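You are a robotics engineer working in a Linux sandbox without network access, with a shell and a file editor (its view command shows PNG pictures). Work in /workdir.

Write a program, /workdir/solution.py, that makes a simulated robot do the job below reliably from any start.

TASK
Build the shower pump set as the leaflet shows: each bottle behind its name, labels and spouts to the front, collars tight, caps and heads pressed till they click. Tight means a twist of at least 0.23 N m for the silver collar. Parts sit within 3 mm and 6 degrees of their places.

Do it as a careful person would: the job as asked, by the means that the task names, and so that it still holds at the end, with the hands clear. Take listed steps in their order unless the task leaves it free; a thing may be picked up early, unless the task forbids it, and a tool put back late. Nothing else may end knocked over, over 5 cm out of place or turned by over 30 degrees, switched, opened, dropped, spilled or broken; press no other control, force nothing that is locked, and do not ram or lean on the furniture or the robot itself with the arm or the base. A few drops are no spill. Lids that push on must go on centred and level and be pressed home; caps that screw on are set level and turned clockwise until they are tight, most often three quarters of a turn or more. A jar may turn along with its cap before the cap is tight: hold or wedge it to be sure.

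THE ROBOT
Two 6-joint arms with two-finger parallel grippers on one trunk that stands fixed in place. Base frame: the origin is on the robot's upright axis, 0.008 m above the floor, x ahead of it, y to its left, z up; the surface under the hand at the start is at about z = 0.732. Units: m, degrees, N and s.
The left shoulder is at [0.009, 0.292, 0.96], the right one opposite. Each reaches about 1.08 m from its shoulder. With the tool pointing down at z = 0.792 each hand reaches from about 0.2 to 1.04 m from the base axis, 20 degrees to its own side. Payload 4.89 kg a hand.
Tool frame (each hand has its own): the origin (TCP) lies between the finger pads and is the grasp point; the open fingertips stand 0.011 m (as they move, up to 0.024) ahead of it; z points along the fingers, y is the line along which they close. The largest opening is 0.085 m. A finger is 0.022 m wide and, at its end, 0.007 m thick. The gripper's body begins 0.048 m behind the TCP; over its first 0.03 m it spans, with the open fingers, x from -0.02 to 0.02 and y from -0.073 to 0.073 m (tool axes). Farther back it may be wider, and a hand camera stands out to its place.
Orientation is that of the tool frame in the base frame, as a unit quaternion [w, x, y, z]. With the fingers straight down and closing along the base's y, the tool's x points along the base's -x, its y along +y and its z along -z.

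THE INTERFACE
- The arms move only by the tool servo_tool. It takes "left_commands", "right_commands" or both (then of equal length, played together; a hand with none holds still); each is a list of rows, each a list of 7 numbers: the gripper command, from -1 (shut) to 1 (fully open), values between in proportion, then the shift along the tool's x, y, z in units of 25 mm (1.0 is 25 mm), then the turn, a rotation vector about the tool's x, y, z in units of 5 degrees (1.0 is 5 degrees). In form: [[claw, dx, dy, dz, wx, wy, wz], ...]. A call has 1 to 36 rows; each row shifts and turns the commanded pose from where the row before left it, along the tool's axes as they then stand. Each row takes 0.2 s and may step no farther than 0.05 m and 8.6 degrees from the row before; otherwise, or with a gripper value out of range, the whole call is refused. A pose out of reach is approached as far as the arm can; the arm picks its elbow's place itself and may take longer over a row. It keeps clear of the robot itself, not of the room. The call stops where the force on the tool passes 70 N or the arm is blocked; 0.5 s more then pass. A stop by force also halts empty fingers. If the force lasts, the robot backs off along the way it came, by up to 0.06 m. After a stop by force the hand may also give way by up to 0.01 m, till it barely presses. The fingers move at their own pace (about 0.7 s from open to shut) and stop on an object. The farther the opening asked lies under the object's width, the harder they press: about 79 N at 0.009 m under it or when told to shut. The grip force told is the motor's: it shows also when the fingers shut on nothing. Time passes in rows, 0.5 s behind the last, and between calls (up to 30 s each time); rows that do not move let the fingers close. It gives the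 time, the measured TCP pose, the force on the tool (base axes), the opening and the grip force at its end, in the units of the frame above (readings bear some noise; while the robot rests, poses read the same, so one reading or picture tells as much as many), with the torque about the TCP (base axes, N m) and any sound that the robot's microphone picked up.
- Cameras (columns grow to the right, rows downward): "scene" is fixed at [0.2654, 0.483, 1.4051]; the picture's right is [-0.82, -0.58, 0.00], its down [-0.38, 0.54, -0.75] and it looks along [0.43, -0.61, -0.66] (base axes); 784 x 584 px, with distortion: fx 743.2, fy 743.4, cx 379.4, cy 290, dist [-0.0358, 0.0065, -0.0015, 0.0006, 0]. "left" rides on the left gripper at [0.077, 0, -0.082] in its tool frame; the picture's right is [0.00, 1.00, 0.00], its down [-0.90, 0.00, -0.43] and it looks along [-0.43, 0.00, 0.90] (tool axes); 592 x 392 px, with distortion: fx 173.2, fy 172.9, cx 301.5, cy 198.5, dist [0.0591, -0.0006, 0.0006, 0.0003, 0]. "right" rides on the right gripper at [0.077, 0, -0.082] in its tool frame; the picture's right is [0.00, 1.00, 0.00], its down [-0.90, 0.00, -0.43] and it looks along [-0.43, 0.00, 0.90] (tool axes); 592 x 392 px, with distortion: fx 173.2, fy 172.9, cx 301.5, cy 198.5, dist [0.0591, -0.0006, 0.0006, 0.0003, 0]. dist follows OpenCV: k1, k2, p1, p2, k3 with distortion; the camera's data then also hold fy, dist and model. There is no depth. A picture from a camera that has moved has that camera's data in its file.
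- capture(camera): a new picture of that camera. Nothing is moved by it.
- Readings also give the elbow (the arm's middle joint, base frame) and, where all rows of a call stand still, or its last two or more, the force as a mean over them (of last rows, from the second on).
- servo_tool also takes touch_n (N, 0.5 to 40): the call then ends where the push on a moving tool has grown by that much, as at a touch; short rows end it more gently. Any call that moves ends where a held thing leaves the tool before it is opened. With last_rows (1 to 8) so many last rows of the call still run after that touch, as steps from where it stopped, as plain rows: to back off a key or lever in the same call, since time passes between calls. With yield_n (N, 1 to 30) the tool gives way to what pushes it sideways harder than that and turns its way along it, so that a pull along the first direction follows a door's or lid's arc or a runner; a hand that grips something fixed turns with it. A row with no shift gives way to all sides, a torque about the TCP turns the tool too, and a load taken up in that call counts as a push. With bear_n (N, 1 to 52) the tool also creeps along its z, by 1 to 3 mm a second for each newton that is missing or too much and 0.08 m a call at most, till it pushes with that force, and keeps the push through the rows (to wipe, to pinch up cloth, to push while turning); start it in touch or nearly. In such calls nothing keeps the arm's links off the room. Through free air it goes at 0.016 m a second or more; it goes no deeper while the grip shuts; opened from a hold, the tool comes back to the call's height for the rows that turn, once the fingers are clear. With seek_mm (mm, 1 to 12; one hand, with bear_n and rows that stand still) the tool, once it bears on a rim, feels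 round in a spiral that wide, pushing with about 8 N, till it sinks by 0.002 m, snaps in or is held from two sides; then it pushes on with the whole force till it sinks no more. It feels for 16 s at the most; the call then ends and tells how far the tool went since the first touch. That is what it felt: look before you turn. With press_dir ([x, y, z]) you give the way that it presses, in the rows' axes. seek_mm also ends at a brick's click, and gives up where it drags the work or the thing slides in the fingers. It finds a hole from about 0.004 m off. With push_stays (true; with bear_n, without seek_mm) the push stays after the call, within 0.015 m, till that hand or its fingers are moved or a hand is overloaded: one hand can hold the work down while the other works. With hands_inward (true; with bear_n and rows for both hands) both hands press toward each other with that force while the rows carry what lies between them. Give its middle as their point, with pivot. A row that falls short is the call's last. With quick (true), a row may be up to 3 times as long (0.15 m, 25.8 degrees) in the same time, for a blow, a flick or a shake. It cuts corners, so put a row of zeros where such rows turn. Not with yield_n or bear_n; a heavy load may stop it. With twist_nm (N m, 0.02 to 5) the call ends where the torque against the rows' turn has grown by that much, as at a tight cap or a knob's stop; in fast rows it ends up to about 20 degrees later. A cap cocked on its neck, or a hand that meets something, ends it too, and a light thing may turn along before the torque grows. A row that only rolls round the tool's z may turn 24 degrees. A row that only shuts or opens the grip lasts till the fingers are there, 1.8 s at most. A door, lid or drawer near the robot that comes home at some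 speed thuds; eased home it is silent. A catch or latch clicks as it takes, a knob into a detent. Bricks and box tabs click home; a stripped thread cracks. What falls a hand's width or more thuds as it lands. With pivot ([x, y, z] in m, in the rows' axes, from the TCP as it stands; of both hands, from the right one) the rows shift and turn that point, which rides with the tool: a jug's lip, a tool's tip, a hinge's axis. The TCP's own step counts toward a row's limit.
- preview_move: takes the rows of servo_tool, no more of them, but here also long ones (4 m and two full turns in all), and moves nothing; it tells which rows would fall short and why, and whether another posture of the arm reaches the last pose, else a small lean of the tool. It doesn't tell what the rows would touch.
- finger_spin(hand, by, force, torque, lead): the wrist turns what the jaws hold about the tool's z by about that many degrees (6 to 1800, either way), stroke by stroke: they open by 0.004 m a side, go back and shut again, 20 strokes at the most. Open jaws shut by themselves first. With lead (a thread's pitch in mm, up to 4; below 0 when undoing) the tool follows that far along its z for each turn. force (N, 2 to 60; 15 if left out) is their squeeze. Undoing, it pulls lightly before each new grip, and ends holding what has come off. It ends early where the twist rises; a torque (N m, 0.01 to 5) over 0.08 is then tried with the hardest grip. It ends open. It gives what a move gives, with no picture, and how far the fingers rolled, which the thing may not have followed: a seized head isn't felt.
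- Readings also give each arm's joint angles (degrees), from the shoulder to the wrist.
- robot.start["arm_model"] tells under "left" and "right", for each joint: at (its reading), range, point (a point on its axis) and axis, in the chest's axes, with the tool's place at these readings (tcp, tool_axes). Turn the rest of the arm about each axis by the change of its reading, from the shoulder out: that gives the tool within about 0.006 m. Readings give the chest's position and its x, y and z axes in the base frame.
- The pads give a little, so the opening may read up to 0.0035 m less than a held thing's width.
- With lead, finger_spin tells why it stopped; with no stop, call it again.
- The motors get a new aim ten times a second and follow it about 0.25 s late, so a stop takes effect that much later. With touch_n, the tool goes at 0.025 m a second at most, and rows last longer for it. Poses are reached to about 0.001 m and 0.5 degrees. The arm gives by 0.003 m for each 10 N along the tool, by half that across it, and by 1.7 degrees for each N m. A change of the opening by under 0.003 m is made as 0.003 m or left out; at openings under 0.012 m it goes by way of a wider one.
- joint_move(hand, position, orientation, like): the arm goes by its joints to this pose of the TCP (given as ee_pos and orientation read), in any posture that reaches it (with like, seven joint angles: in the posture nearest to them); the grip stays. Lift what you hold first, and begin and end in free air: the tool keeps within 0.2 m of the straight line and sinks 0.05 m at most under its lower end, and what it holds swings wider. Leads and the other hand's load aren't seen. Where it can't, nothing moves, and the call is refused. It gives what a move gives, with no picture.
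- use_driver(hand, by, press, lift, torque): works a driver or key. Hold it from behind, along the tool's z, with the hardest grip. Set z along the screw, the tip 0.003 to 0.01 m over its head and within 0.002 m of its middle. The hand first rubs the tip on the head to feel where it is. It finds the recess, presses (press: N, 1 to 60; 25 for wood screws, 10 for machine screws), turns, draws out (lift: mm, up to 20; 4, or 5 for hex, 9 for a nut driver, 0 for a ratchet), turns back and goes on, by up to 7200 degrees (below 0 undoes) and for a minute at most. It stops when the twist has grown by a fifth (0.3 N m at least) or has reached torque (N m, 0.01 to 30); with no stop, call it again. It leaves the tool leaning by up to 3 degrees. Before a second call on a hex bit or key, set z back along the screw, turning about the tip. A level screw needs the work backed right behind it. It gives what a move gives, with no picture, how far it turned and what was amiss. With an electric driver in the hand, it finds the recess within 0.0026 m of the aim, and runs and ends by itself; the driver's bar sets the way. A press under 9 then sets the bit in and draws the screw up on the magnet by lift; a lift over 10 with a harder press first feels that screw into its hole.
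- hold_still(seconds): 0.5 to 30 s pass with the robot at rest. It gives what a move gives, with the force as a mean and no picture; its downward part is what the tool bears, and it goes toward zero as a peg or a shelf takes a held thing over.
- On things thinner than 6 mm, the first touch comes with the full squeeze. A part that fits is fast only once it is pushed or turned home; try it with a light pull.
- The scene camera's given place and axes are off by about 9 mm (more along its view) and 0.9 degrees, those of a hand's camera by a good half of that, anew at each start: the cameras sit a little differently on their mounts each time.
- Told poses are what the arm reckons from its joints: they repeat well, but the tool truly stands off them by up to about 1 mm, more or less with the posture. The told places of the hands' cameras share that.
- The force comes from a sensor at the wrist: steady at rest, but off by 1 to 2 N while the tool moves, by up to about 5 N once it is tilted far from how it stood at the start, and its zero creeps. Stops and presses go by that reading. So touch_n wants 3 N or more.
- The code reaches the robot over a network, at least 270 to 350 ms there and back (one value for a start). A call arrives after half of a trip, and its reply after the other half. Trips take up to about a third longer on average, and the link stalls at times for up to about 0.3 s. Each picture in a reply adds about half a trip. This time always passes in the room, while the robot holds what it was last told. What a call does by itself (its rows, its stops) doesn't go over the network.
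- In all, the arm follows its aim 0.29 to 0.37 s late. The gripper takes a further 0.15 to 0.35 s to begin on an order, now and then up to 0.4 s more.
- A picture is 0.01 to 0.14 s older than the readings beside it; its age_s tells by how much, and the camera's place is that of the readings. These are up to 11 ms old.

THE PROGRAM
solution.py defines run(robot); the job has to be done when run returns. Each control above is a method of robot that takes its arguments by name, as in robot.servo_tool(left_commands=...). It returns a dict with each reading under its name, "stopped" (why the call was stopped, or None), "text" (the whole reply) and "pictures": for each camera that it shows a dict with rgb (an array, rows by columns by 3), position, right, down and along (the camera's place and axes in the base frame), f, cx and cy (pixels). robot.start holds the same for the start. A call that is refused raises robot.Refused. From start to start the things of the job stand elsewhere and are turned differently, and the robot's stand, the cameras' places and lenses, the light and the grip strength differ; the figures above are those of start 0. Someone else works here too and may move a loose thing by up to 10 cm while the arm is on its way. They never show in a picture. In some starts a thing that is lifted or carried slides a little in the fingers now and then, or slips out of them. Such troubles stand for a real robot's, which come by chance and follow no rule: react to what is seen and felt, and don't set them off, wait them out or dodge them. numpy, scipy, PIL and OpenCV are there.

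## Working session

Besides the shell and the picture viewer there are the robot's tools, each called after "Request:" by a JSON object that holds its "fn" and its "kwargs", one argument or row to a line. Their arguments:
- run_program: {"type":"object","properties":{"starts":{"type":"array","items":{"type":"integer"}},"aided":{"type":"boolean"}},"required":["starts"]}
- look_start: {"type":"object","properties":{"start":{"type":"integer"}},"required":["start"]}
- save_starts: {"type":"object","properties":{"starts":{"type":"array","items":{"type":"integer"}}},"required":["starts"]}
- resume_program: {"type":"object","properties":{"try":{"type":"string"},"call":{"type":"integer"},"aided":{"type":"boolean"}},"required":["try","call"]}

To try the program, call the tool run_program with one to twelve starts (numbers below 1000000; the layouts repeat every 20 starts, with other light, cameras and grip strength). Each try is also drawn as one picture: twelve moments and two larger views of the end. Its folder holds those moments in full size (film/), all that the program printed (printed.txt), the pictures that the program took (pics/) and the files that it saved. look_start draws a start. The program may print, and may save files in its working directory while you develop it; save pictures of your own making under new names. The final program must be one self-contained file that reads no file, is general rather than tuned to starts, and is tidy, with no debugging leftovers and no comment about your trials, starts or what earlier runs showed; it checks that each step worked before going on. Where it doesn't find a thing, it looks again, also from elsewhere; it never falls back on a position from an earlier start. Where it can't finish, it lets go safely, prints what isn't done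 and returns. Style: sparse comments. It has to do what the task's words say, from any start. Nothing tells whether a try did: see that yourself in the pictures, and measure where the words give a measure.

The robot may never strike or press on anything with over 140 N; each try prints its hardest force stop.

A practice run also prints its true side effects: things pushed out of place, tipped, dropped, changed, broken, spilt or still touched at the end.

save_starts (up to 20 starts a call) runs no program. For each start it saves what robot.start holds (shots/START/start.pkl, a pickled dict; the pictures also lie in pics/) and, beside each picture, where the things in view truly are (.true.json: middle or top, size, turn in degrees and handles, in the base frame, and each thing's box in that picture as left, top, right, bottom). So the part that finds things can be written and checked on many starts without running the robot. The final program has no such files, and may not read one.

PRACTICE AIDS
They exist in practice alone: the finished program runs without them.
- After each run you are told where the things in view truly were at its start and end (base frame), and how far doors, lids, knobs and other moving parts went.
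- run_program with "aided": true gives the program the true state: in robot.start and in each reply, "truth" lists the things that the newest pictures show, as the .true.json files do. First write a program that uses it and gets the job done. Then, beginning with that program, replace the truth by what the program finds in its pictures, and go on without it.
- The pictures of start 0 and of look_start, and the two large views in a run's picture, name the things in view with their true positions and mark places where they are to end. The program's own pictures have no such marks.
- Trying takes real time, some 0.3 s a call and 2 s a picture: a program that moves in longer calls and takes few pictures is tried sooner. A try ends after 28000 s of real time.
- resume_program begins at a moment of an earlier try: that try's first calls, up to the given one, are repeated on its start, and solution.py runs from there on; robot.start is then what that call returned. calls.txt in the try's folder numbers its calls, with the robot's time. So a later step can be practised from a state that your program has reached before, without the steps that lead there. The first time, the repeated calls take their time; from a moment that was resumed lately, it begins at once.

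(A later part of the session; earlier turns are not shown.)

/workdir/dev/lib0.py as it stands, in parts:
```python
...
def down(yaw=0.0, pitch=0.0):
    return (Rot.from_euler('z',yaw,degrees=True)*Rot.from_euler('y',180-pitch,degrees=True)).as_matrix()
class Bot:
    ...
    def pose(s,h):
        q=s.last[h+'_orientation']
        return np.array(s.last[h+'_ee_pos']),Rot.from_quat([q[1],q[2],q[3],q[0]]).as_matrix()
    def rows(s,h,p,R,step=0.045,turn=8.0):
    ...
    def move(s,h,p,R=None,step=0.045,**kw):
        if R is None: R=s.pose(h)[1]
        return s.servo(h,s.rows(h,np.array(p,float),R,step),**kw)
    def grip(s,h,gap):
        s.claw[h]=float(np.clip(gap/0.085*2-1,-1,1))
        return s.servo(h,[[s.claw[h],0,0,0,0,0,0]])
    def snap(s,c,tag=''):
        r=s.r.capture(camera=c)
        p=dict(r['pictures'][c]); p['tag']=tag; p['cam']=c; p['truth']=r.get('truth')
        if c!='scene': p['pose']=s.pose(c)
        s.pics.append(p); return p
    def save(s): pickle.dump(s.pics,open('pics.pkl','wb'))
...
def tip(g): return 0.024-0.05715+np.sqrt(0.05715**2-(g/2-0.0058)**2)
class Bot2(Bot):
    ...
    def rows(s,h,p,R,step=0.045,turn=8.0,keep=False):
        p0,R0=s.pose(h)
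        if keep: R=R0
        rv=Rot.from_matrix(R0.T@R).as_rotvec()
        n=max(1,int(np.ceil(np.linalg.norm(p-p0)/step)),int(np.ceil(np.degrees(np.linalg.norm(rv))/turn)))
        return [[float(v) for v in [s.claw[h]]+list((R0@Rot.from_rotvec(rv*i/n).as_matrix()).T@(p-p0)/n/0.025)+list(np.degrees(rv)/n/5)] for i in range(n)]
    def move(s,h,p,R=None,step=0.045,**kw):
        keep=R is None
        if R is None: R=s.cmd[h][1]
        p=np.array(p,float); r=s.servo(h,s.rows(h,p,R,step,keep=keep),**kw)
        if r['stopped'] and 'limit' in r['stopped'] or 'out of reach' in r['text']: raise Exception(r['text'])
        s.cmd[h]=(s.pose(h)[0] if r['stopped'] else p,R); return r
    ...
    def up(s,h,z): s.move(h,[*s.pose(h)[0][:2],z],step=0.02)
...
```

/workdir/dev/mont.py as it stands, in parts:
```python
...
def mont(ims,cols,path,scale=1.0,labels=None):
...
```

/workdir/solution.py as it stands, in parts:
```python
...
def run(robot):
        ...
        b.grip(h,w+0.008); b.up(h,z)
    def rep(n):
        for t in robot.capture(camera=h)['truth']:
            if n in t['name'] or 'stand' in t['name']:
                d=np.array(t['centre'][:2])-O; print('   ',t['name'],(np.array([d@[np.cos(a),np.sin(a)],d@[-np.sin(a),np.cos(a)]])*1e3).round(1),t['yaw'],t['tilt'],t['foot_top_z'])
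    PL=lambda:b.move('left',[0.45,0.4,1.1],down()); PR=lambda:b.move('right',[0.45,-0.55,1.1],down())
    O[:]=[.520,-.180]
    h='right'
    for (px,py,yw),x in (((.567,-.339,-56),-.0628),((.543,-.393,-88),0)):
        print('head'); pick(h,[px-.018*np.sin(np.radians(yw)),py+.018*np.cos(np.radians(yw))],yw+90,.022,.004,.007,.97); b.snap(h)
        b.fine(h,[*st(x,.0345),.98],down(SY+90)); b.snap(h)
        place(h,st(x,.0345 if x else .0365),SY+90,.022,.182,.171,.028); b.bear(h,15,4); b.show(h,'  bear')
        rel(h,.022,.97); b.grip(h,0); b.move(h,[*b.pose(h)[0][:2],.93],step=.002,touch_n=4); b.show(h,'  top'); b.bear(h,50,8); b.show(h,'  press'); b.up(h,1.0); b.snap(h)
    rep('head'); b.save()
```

View /workdir/pics/a.png

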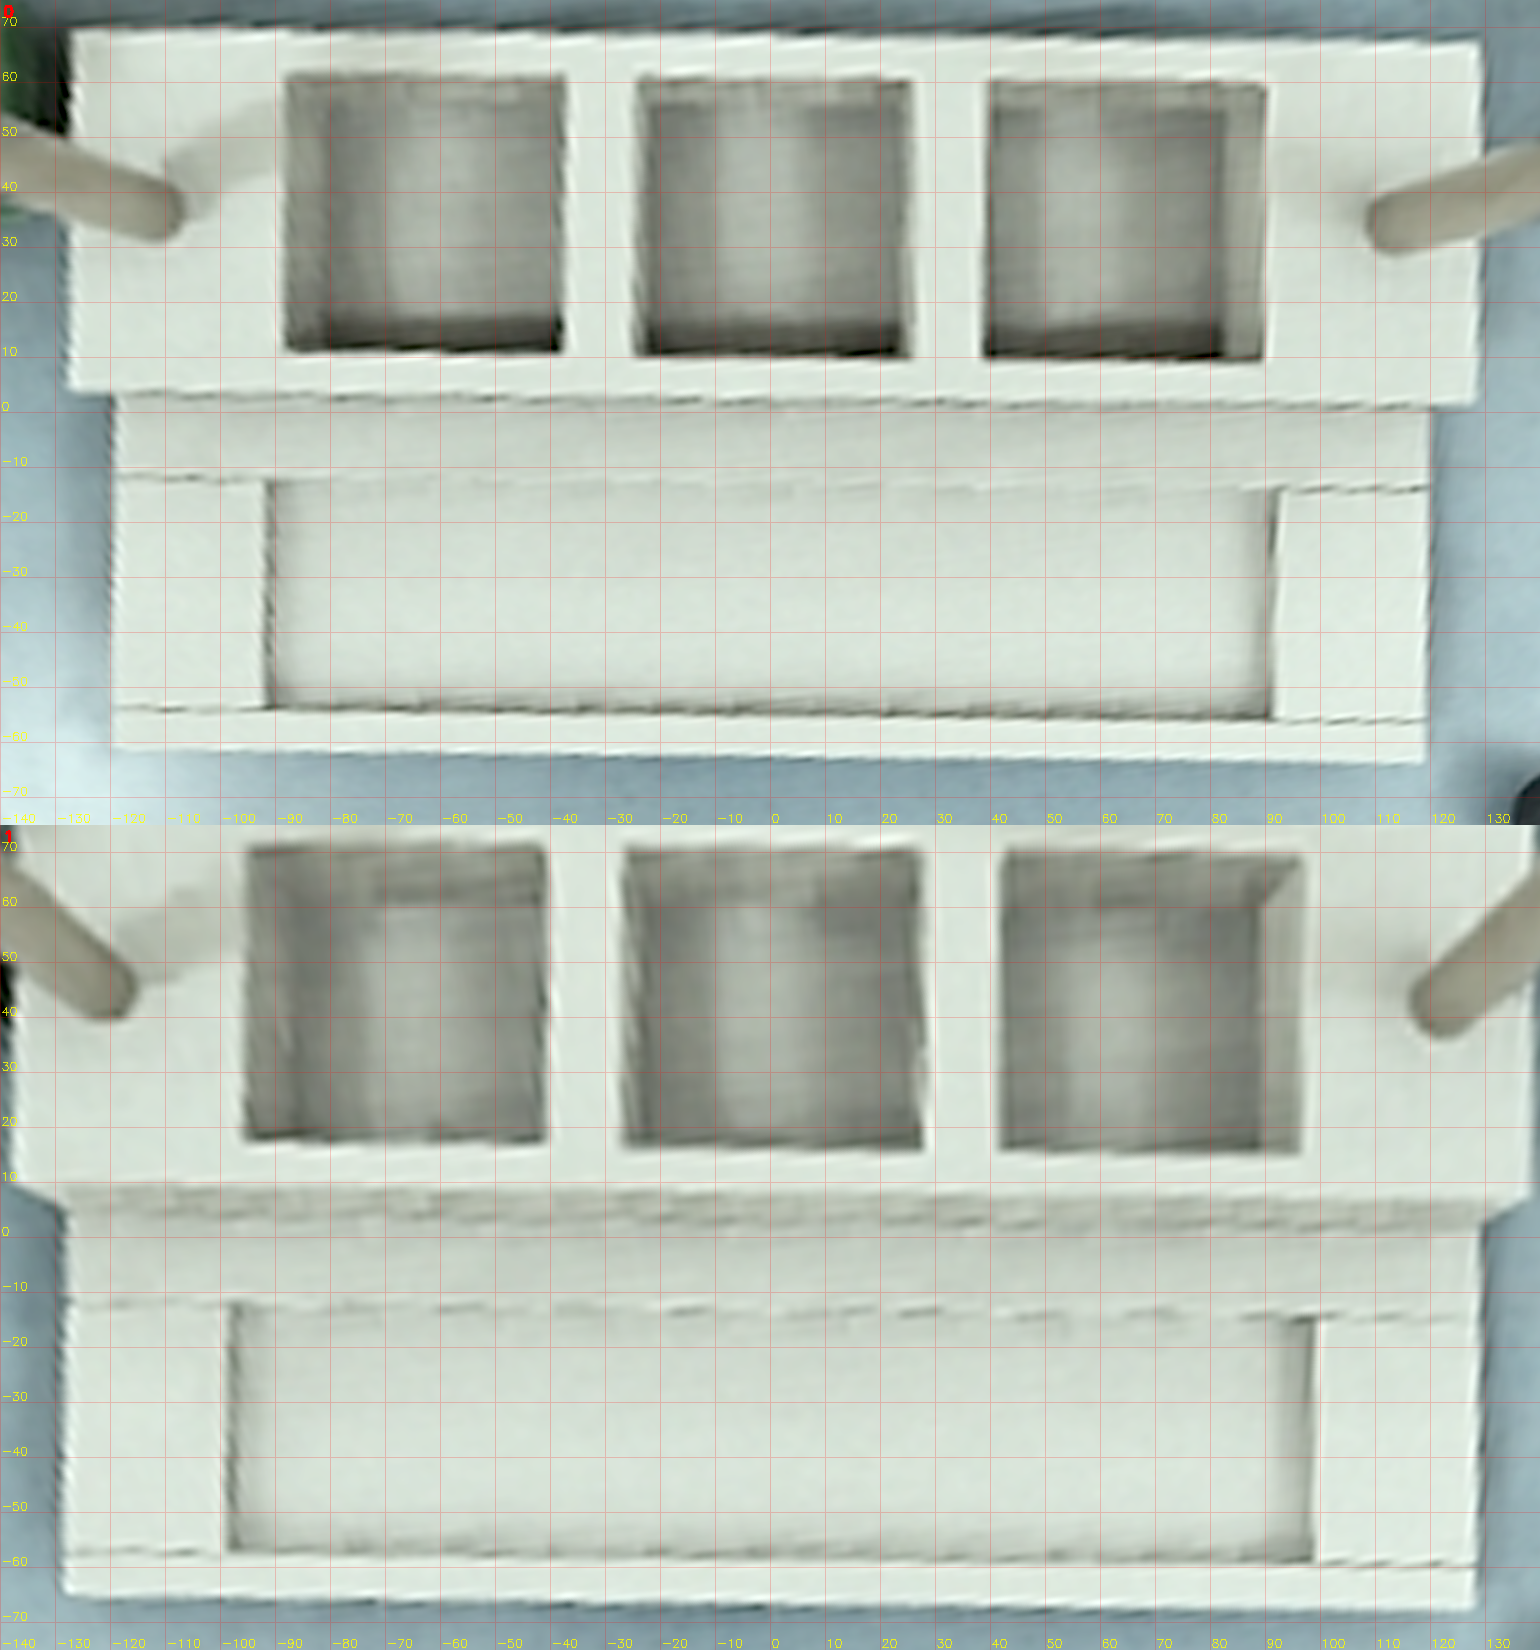

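```bash
cd /workdir; sed -i 's/((.567,-.339,-56),-.0628)/((.582,-.472,-129),-.0628)/' solution.py; rm pics/a.png pics/b.png
```

```text
(no output)
```

Request:
{"fn": "resume_program", "kwargs": {
  "try": "009_start0",
  "call": 225,
  "aided": true
}}

```text
start 0: the program ran to its end; ended at 549 s after 56 calls; force stops 0; side effects: none; picture: runs/014_start0/film.png
truly, at the start (base frame, m): pump stand middle [0.683, -0.176, 0.8], turned -96.0 degrees; black drip tray middle [0.54, -0.152, 0.74], turned -97.0 degrees; drip grate middle [0.442, -0.186, 0.744], turned 110.0 degrees; shampoo refill bottle middle [0.758, 0.195, 0.795], turned -87.0 degrees; white pump middle [0.736, -0.392, 0.823], turned -115.0 degrees; conditioner refill bottle middle [0.761, -0.009, 0.795], turned -94.0 degrees; white pump middle [0.717, -0.433, 0.823], turned -115.0 degrees; body wash refill bottle middle [0.76, 0.1, 0.795], turned -128.0 degrees; white pump middle [0.698, -0.475, 0.823], turned -115.0 degrees; bamboo top plate middle [0.516, 0.093, 0.737], turned 120.0 degrees; silver collar middle [0.696, 0.016, 0.74], turned -84.0 degrees; black pump head middle [0.567, -0.339, 0.742], turned -56.0 degrees; silver collar middle [0.644, 0.051, 0.74], turned -96.0 degrees; black pump head middle [0.543, -0.393, 0.742], turned -88.0 degrees; silver collar middle [0.672, 0.12, 0.74], turned 11.0 degrees; black pump head middle [0.582, -0.472, 0.742], turned -129.0 degrees
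truly, at the end (base frame, m): pump stand middle [0.52, -0.18, 0.8], turned -96.0 degrees; black drip tray middle [0.482, -0.175, 0.755], turned -96.0 degrees; drip grate middle [0.482, -0.175, 0.762], turned 83.0 degrees; shampoo refill bottle middle [0.561, -0.121, 0.809], turned -97.0 degrees; white pump middle [0.562, -0.121, 0.835], turned -92.0 degrees; conditioner refill bottle middle [0.554, -0.183, 0.809], turned -96.0 degrees; white pump middle [0.555, -0.183, 0.835], turned -92.0 degrees; body wash refill bottle middle [0.547, -0.246, 0.809], turned -96.0 degrees; white pump middle [0.547, -0.246, 0.835], turned -96.0 degrees; bamboo top plate middle [0.554, -0.184, 0.852], turned 83.0 degrees; silver collar middle [0.696, 0.016, 0.74], turned -84.0 degrees; silver collar middle [0.644, 0.051, 0.74], turned -96.0 degrees; black pump head middle [0.537, -0.181, 0.91], turned -97.0 degrees; silver collar middle [0.672, 0.12, 0.74], turned 11.0 degrees; black pump head middle [0.544, -0.119, 0.91], turned -96.0 degrees; post cap middle [0.566, -0.073, 0.868], turned -84.0 degrees
head
  grip t 437.1 p [0.5957, -0.4832, 0.7594] F [-0.3, 0.0, 0.4] T [0.03, -0.07, 0.03] gap 0.022 48.6 | 
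  hover t 447.7 p [0.5613, -0.1219, 0.9419] F [-0.6, 0.0, -0.4] T [0.01, -0.1, 0.03] gap 0.022 48.9 | 
  expect rim 0.9375 seat 0.9265
  touch t 450.0 p [0.5614, -0.1218, 0.9338] F [-1.0, -0.4, -0.9] T [0.02, -0.1, 0.01] gap 0.022 49.2 | stopped in row 7 (right hand): the force on the tool changed by as much as was asked
  seek t 467.6 p [0.5616, -0.1215, 0.9306] F [-1.7, 0.8, 7.5] T [-0.03, -0.11, 0.02] gap 0.022 48.7 | the right tool went since the first touch: [-0.0002, 0.0, -0.0025]
  bear t 469.4 p [0.5617, -0.1216, 0.9305] F [-2.4, 0.7, 14.1] T [-0.01, -0.09, 0.02] gap 0.022 48.5 | 
  top t 477.4 p [0.5619, -0.1221, 0.947] F [-0.9, 0.2, 0.0] T [-0.04, -0.14, 0.0] gap 0.0 61.1 | stopped in row 11 (right hand): the force on the tool changed by as much as was asked
  press t 480.0 p [0.5635, -0.1215, 0.9428] F [-5.5, -1.6, 49.7] T [-0.01, 0.16, 0.02] gap 0.0 68.6 | heard: snap
head
  grip t 496.1 p [0.5614, -0.3924, 0.7598] F [-0.8, 0.0, -0.7] T [0.0, -0.12, 0.0] gap 0.022 49.6 | 
  hover t 514.1 p [0.5564, -0.1835, 0.9423] F [-0.6, 0.0, -0.9] T [0.0, -0.07, 0.0] gap 0.022 50.4 | 
  expect rim 0.9375 seat 0.9265
  touch t 516.2 p [0.5563, -0.1836, 0.9351] F [-0.8, 0.1, -0.4] T [-0.06, -0.05, 0.01] gap 0.022 50.3 | stopped in row 6 (right hand): the force on the tool changed by as much as was asked
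  seek t 533.8 p [0.556, -0.1838, 0.9316] F [-1.1, -0.4, 7.5] T [-0.1, -0.1, -0.02] gap 0.022 50.1 | the right tool went since the first touch: [-0.0005, -0.0001, -0.0026]
  bear t 535.5 p [0.5563, -0.1833, 0.9315] F [-1.5, -1.2, 14.2] T [-0.06, 0.0, 0.0] gap 0.022 50.0 | 
  top t 543.7 p [0.5566, -0.1838, 0.9475] F [-0.7, 0.2, 0.4] T [-0.02, -0.11, 0.02] gap 0.0 62.2 | stopped in row 11 (right hand): the force on the tool changed by as much as was asked
  press t 546.3 p [0.5578, -0.1831, 0.9426] F [-5.4, -0.7, 50.1] T [-0.05, 0.19, 0.03] gap 0.0 68.3 | heard: snap
    pump stand [0. 0.] -96.0 0 [0.732, 0.869]
    black pump head [-0.9 17. ] -97.0 0 [0.9, 0.92]
    black pump head [-63.3  16.9] -96.0 0 [0.9, 0.92]
```

```bash
cd /workdir; cd dev;  python3 -c "
import pickle,glob;from mont import *
P=[p['rgb'] for p in pickle.load(open('../runs/014_start0/pics.pkl','rb'))][:3]+[cv2.imread(f)[...,::-1] for f in sorted(glob.glob('../runs/012_start0/pics/*left.png'))[5:8]]
mont([p[::-1,::-1] for p in P],2,'../pics/a.png',1.3)"
```

```text
(no output)
```

View /workdir/pics/a.png

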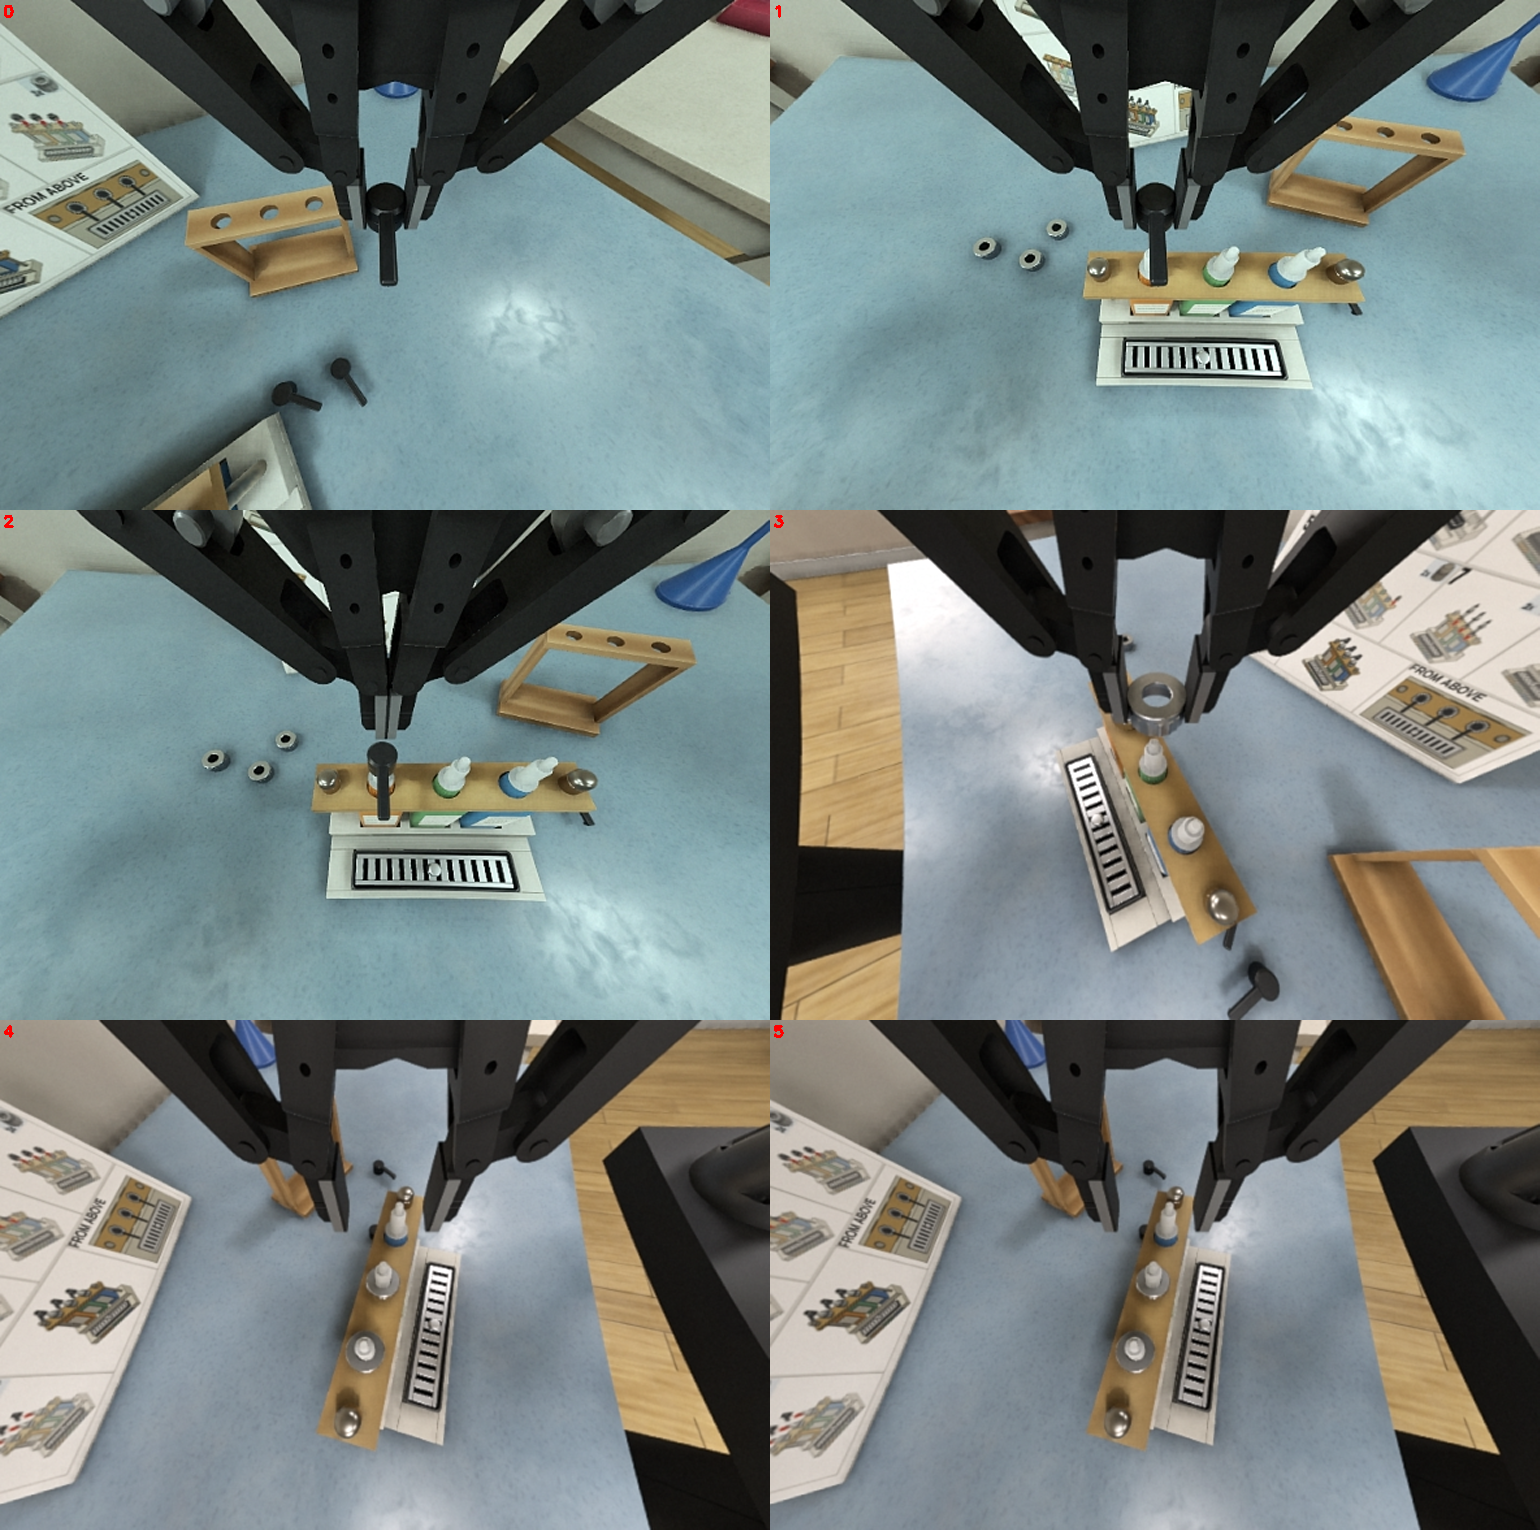

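```bash
cd /workdir; cp runs/014_start0/pics.pkl dev/head0.pkl
cat dev/lib0.py > solution.py; cat >> solution.py <<'E'
def run(robot):
    b=Bot2(robot); t0=time.time(); log=open('log.txt','w')
    for x,y,yaw in ((.52,-.03,0),(.52,.14,80),(.76,.14,80),(.78,-.02,0),(.76,-.2,-80),(.52,-.2,-80)):
        L=b.rows('left',np.array([x,y+.22,1.02]),down(yaw)); R=b.rows('right',np.array([x,y-.22,1.02]),down(yaw)); n=max(len(L),len(R))+1; z=[[1,0,0,0,0,0,0]]
        b.last=robot.servo_tool(left_commands=L+z*(n-len(L)),right_commands=R+z*(n-len(R)))
        if b.last['stopped'] or 'out of reach' in b.last['text']: print(b.last['text'])
        b.snap('left'); b.snap('right')
    b.save(); t1=time.time()
    def near(n,xy): return min((t for t in b.last['truth'] if t['name']==n),key=lambda t:np.linalg.norm(np.array(t['centre'])[:len(xy)]-xy))
    def rel(h,n,tag):
        p,R=b.pose(h); t=near(n,p); print(n,tag,b.last['t'],(R.T@(t['centre']-p)*1e3).round(0),t['yaw'],t['tilt'],p[2],b.last[h+'_finger_gap'],b.last['stopped'],b.last.get('heard'),file=log,flush=True)
    T=[t for p in b.pics for t in p['truth']]
    try:
      for h,o,n,w,zt in (('right','left','black pump head',.022,.004),('left','right','silver collar',.032,.004),('left','right','bamboo top plate',.046,.002),('left','right','shampoo refill bottle',.024,.106)):
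        t=min((t for t in T if t['name']==n),key=lambda t:t['centre'][0]); s=[t for t in T if t['name']=='pump stand'][0]['size'][0]/.25
        if t['centre'][0]>.87: continue
        if abs(b.pose(o)[0][1])<.6: b.move(o,[.38,.62 if o=='left' else -.62,1.08],down())
        def goal(t):
            a=np.radians(t['yaw']); xy=np.array(t['centre'][:2]); yaw=0
            if 'head' in n: xy+=.018*np.array([-np.sin(a),np.cos(a)]); yaw=(t['yaw']+180)%180-90
            if 'plate' in n: yaw=(t['yaw']+90)%180-90
            return xy,yaw
        xy,yaw=goal(t); z=t['foot_top_z'][0]+zt*s+tip(w*s); b.claw[h]=(w+.02)/.085*2-1
        b.move(h,[*xy,.98],down(yaw)); b.move(h,[*xy,z+.05],down(yaw)); b.snap(h,'hover '+n)
        b.move(h,[*xy,z],down(yaw),step=.005,touch_n=6); rel(h,n,'down')
        if np.linalg.norm(goal(near(n,xy))[0]-xy)>.004: print('MOVED',n); b.up(h,.98); continue
        b.grip(h,w*s-.007); rel(h,n,'grip'); b.snap(h,'grip '+n)
        for k,p in enumerate(([*xy,z+.16],[xy[0]-.1,xy[1]-.15,z+.16],[*xy,z+.16],[*xy,z+.03])):
            b.move(h,p,down(yaw),step=.03); rel(h,n,k)
            if b.last['stopped']: print('LOST',n); break
            if k==2: b.snap(h,'held '+n)
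        else: b.move(h,[*xy,z],step=.004,touch_n=4)
        b.grip(h,w+.02); b.up(h,.98); rel(h,n,'end')
    except Exception as e: print('EXC',str(e)[-200:])
    b.save(); print(round(t1-t0),round(time.time()-t1))
E
```

```text
(no output)
```

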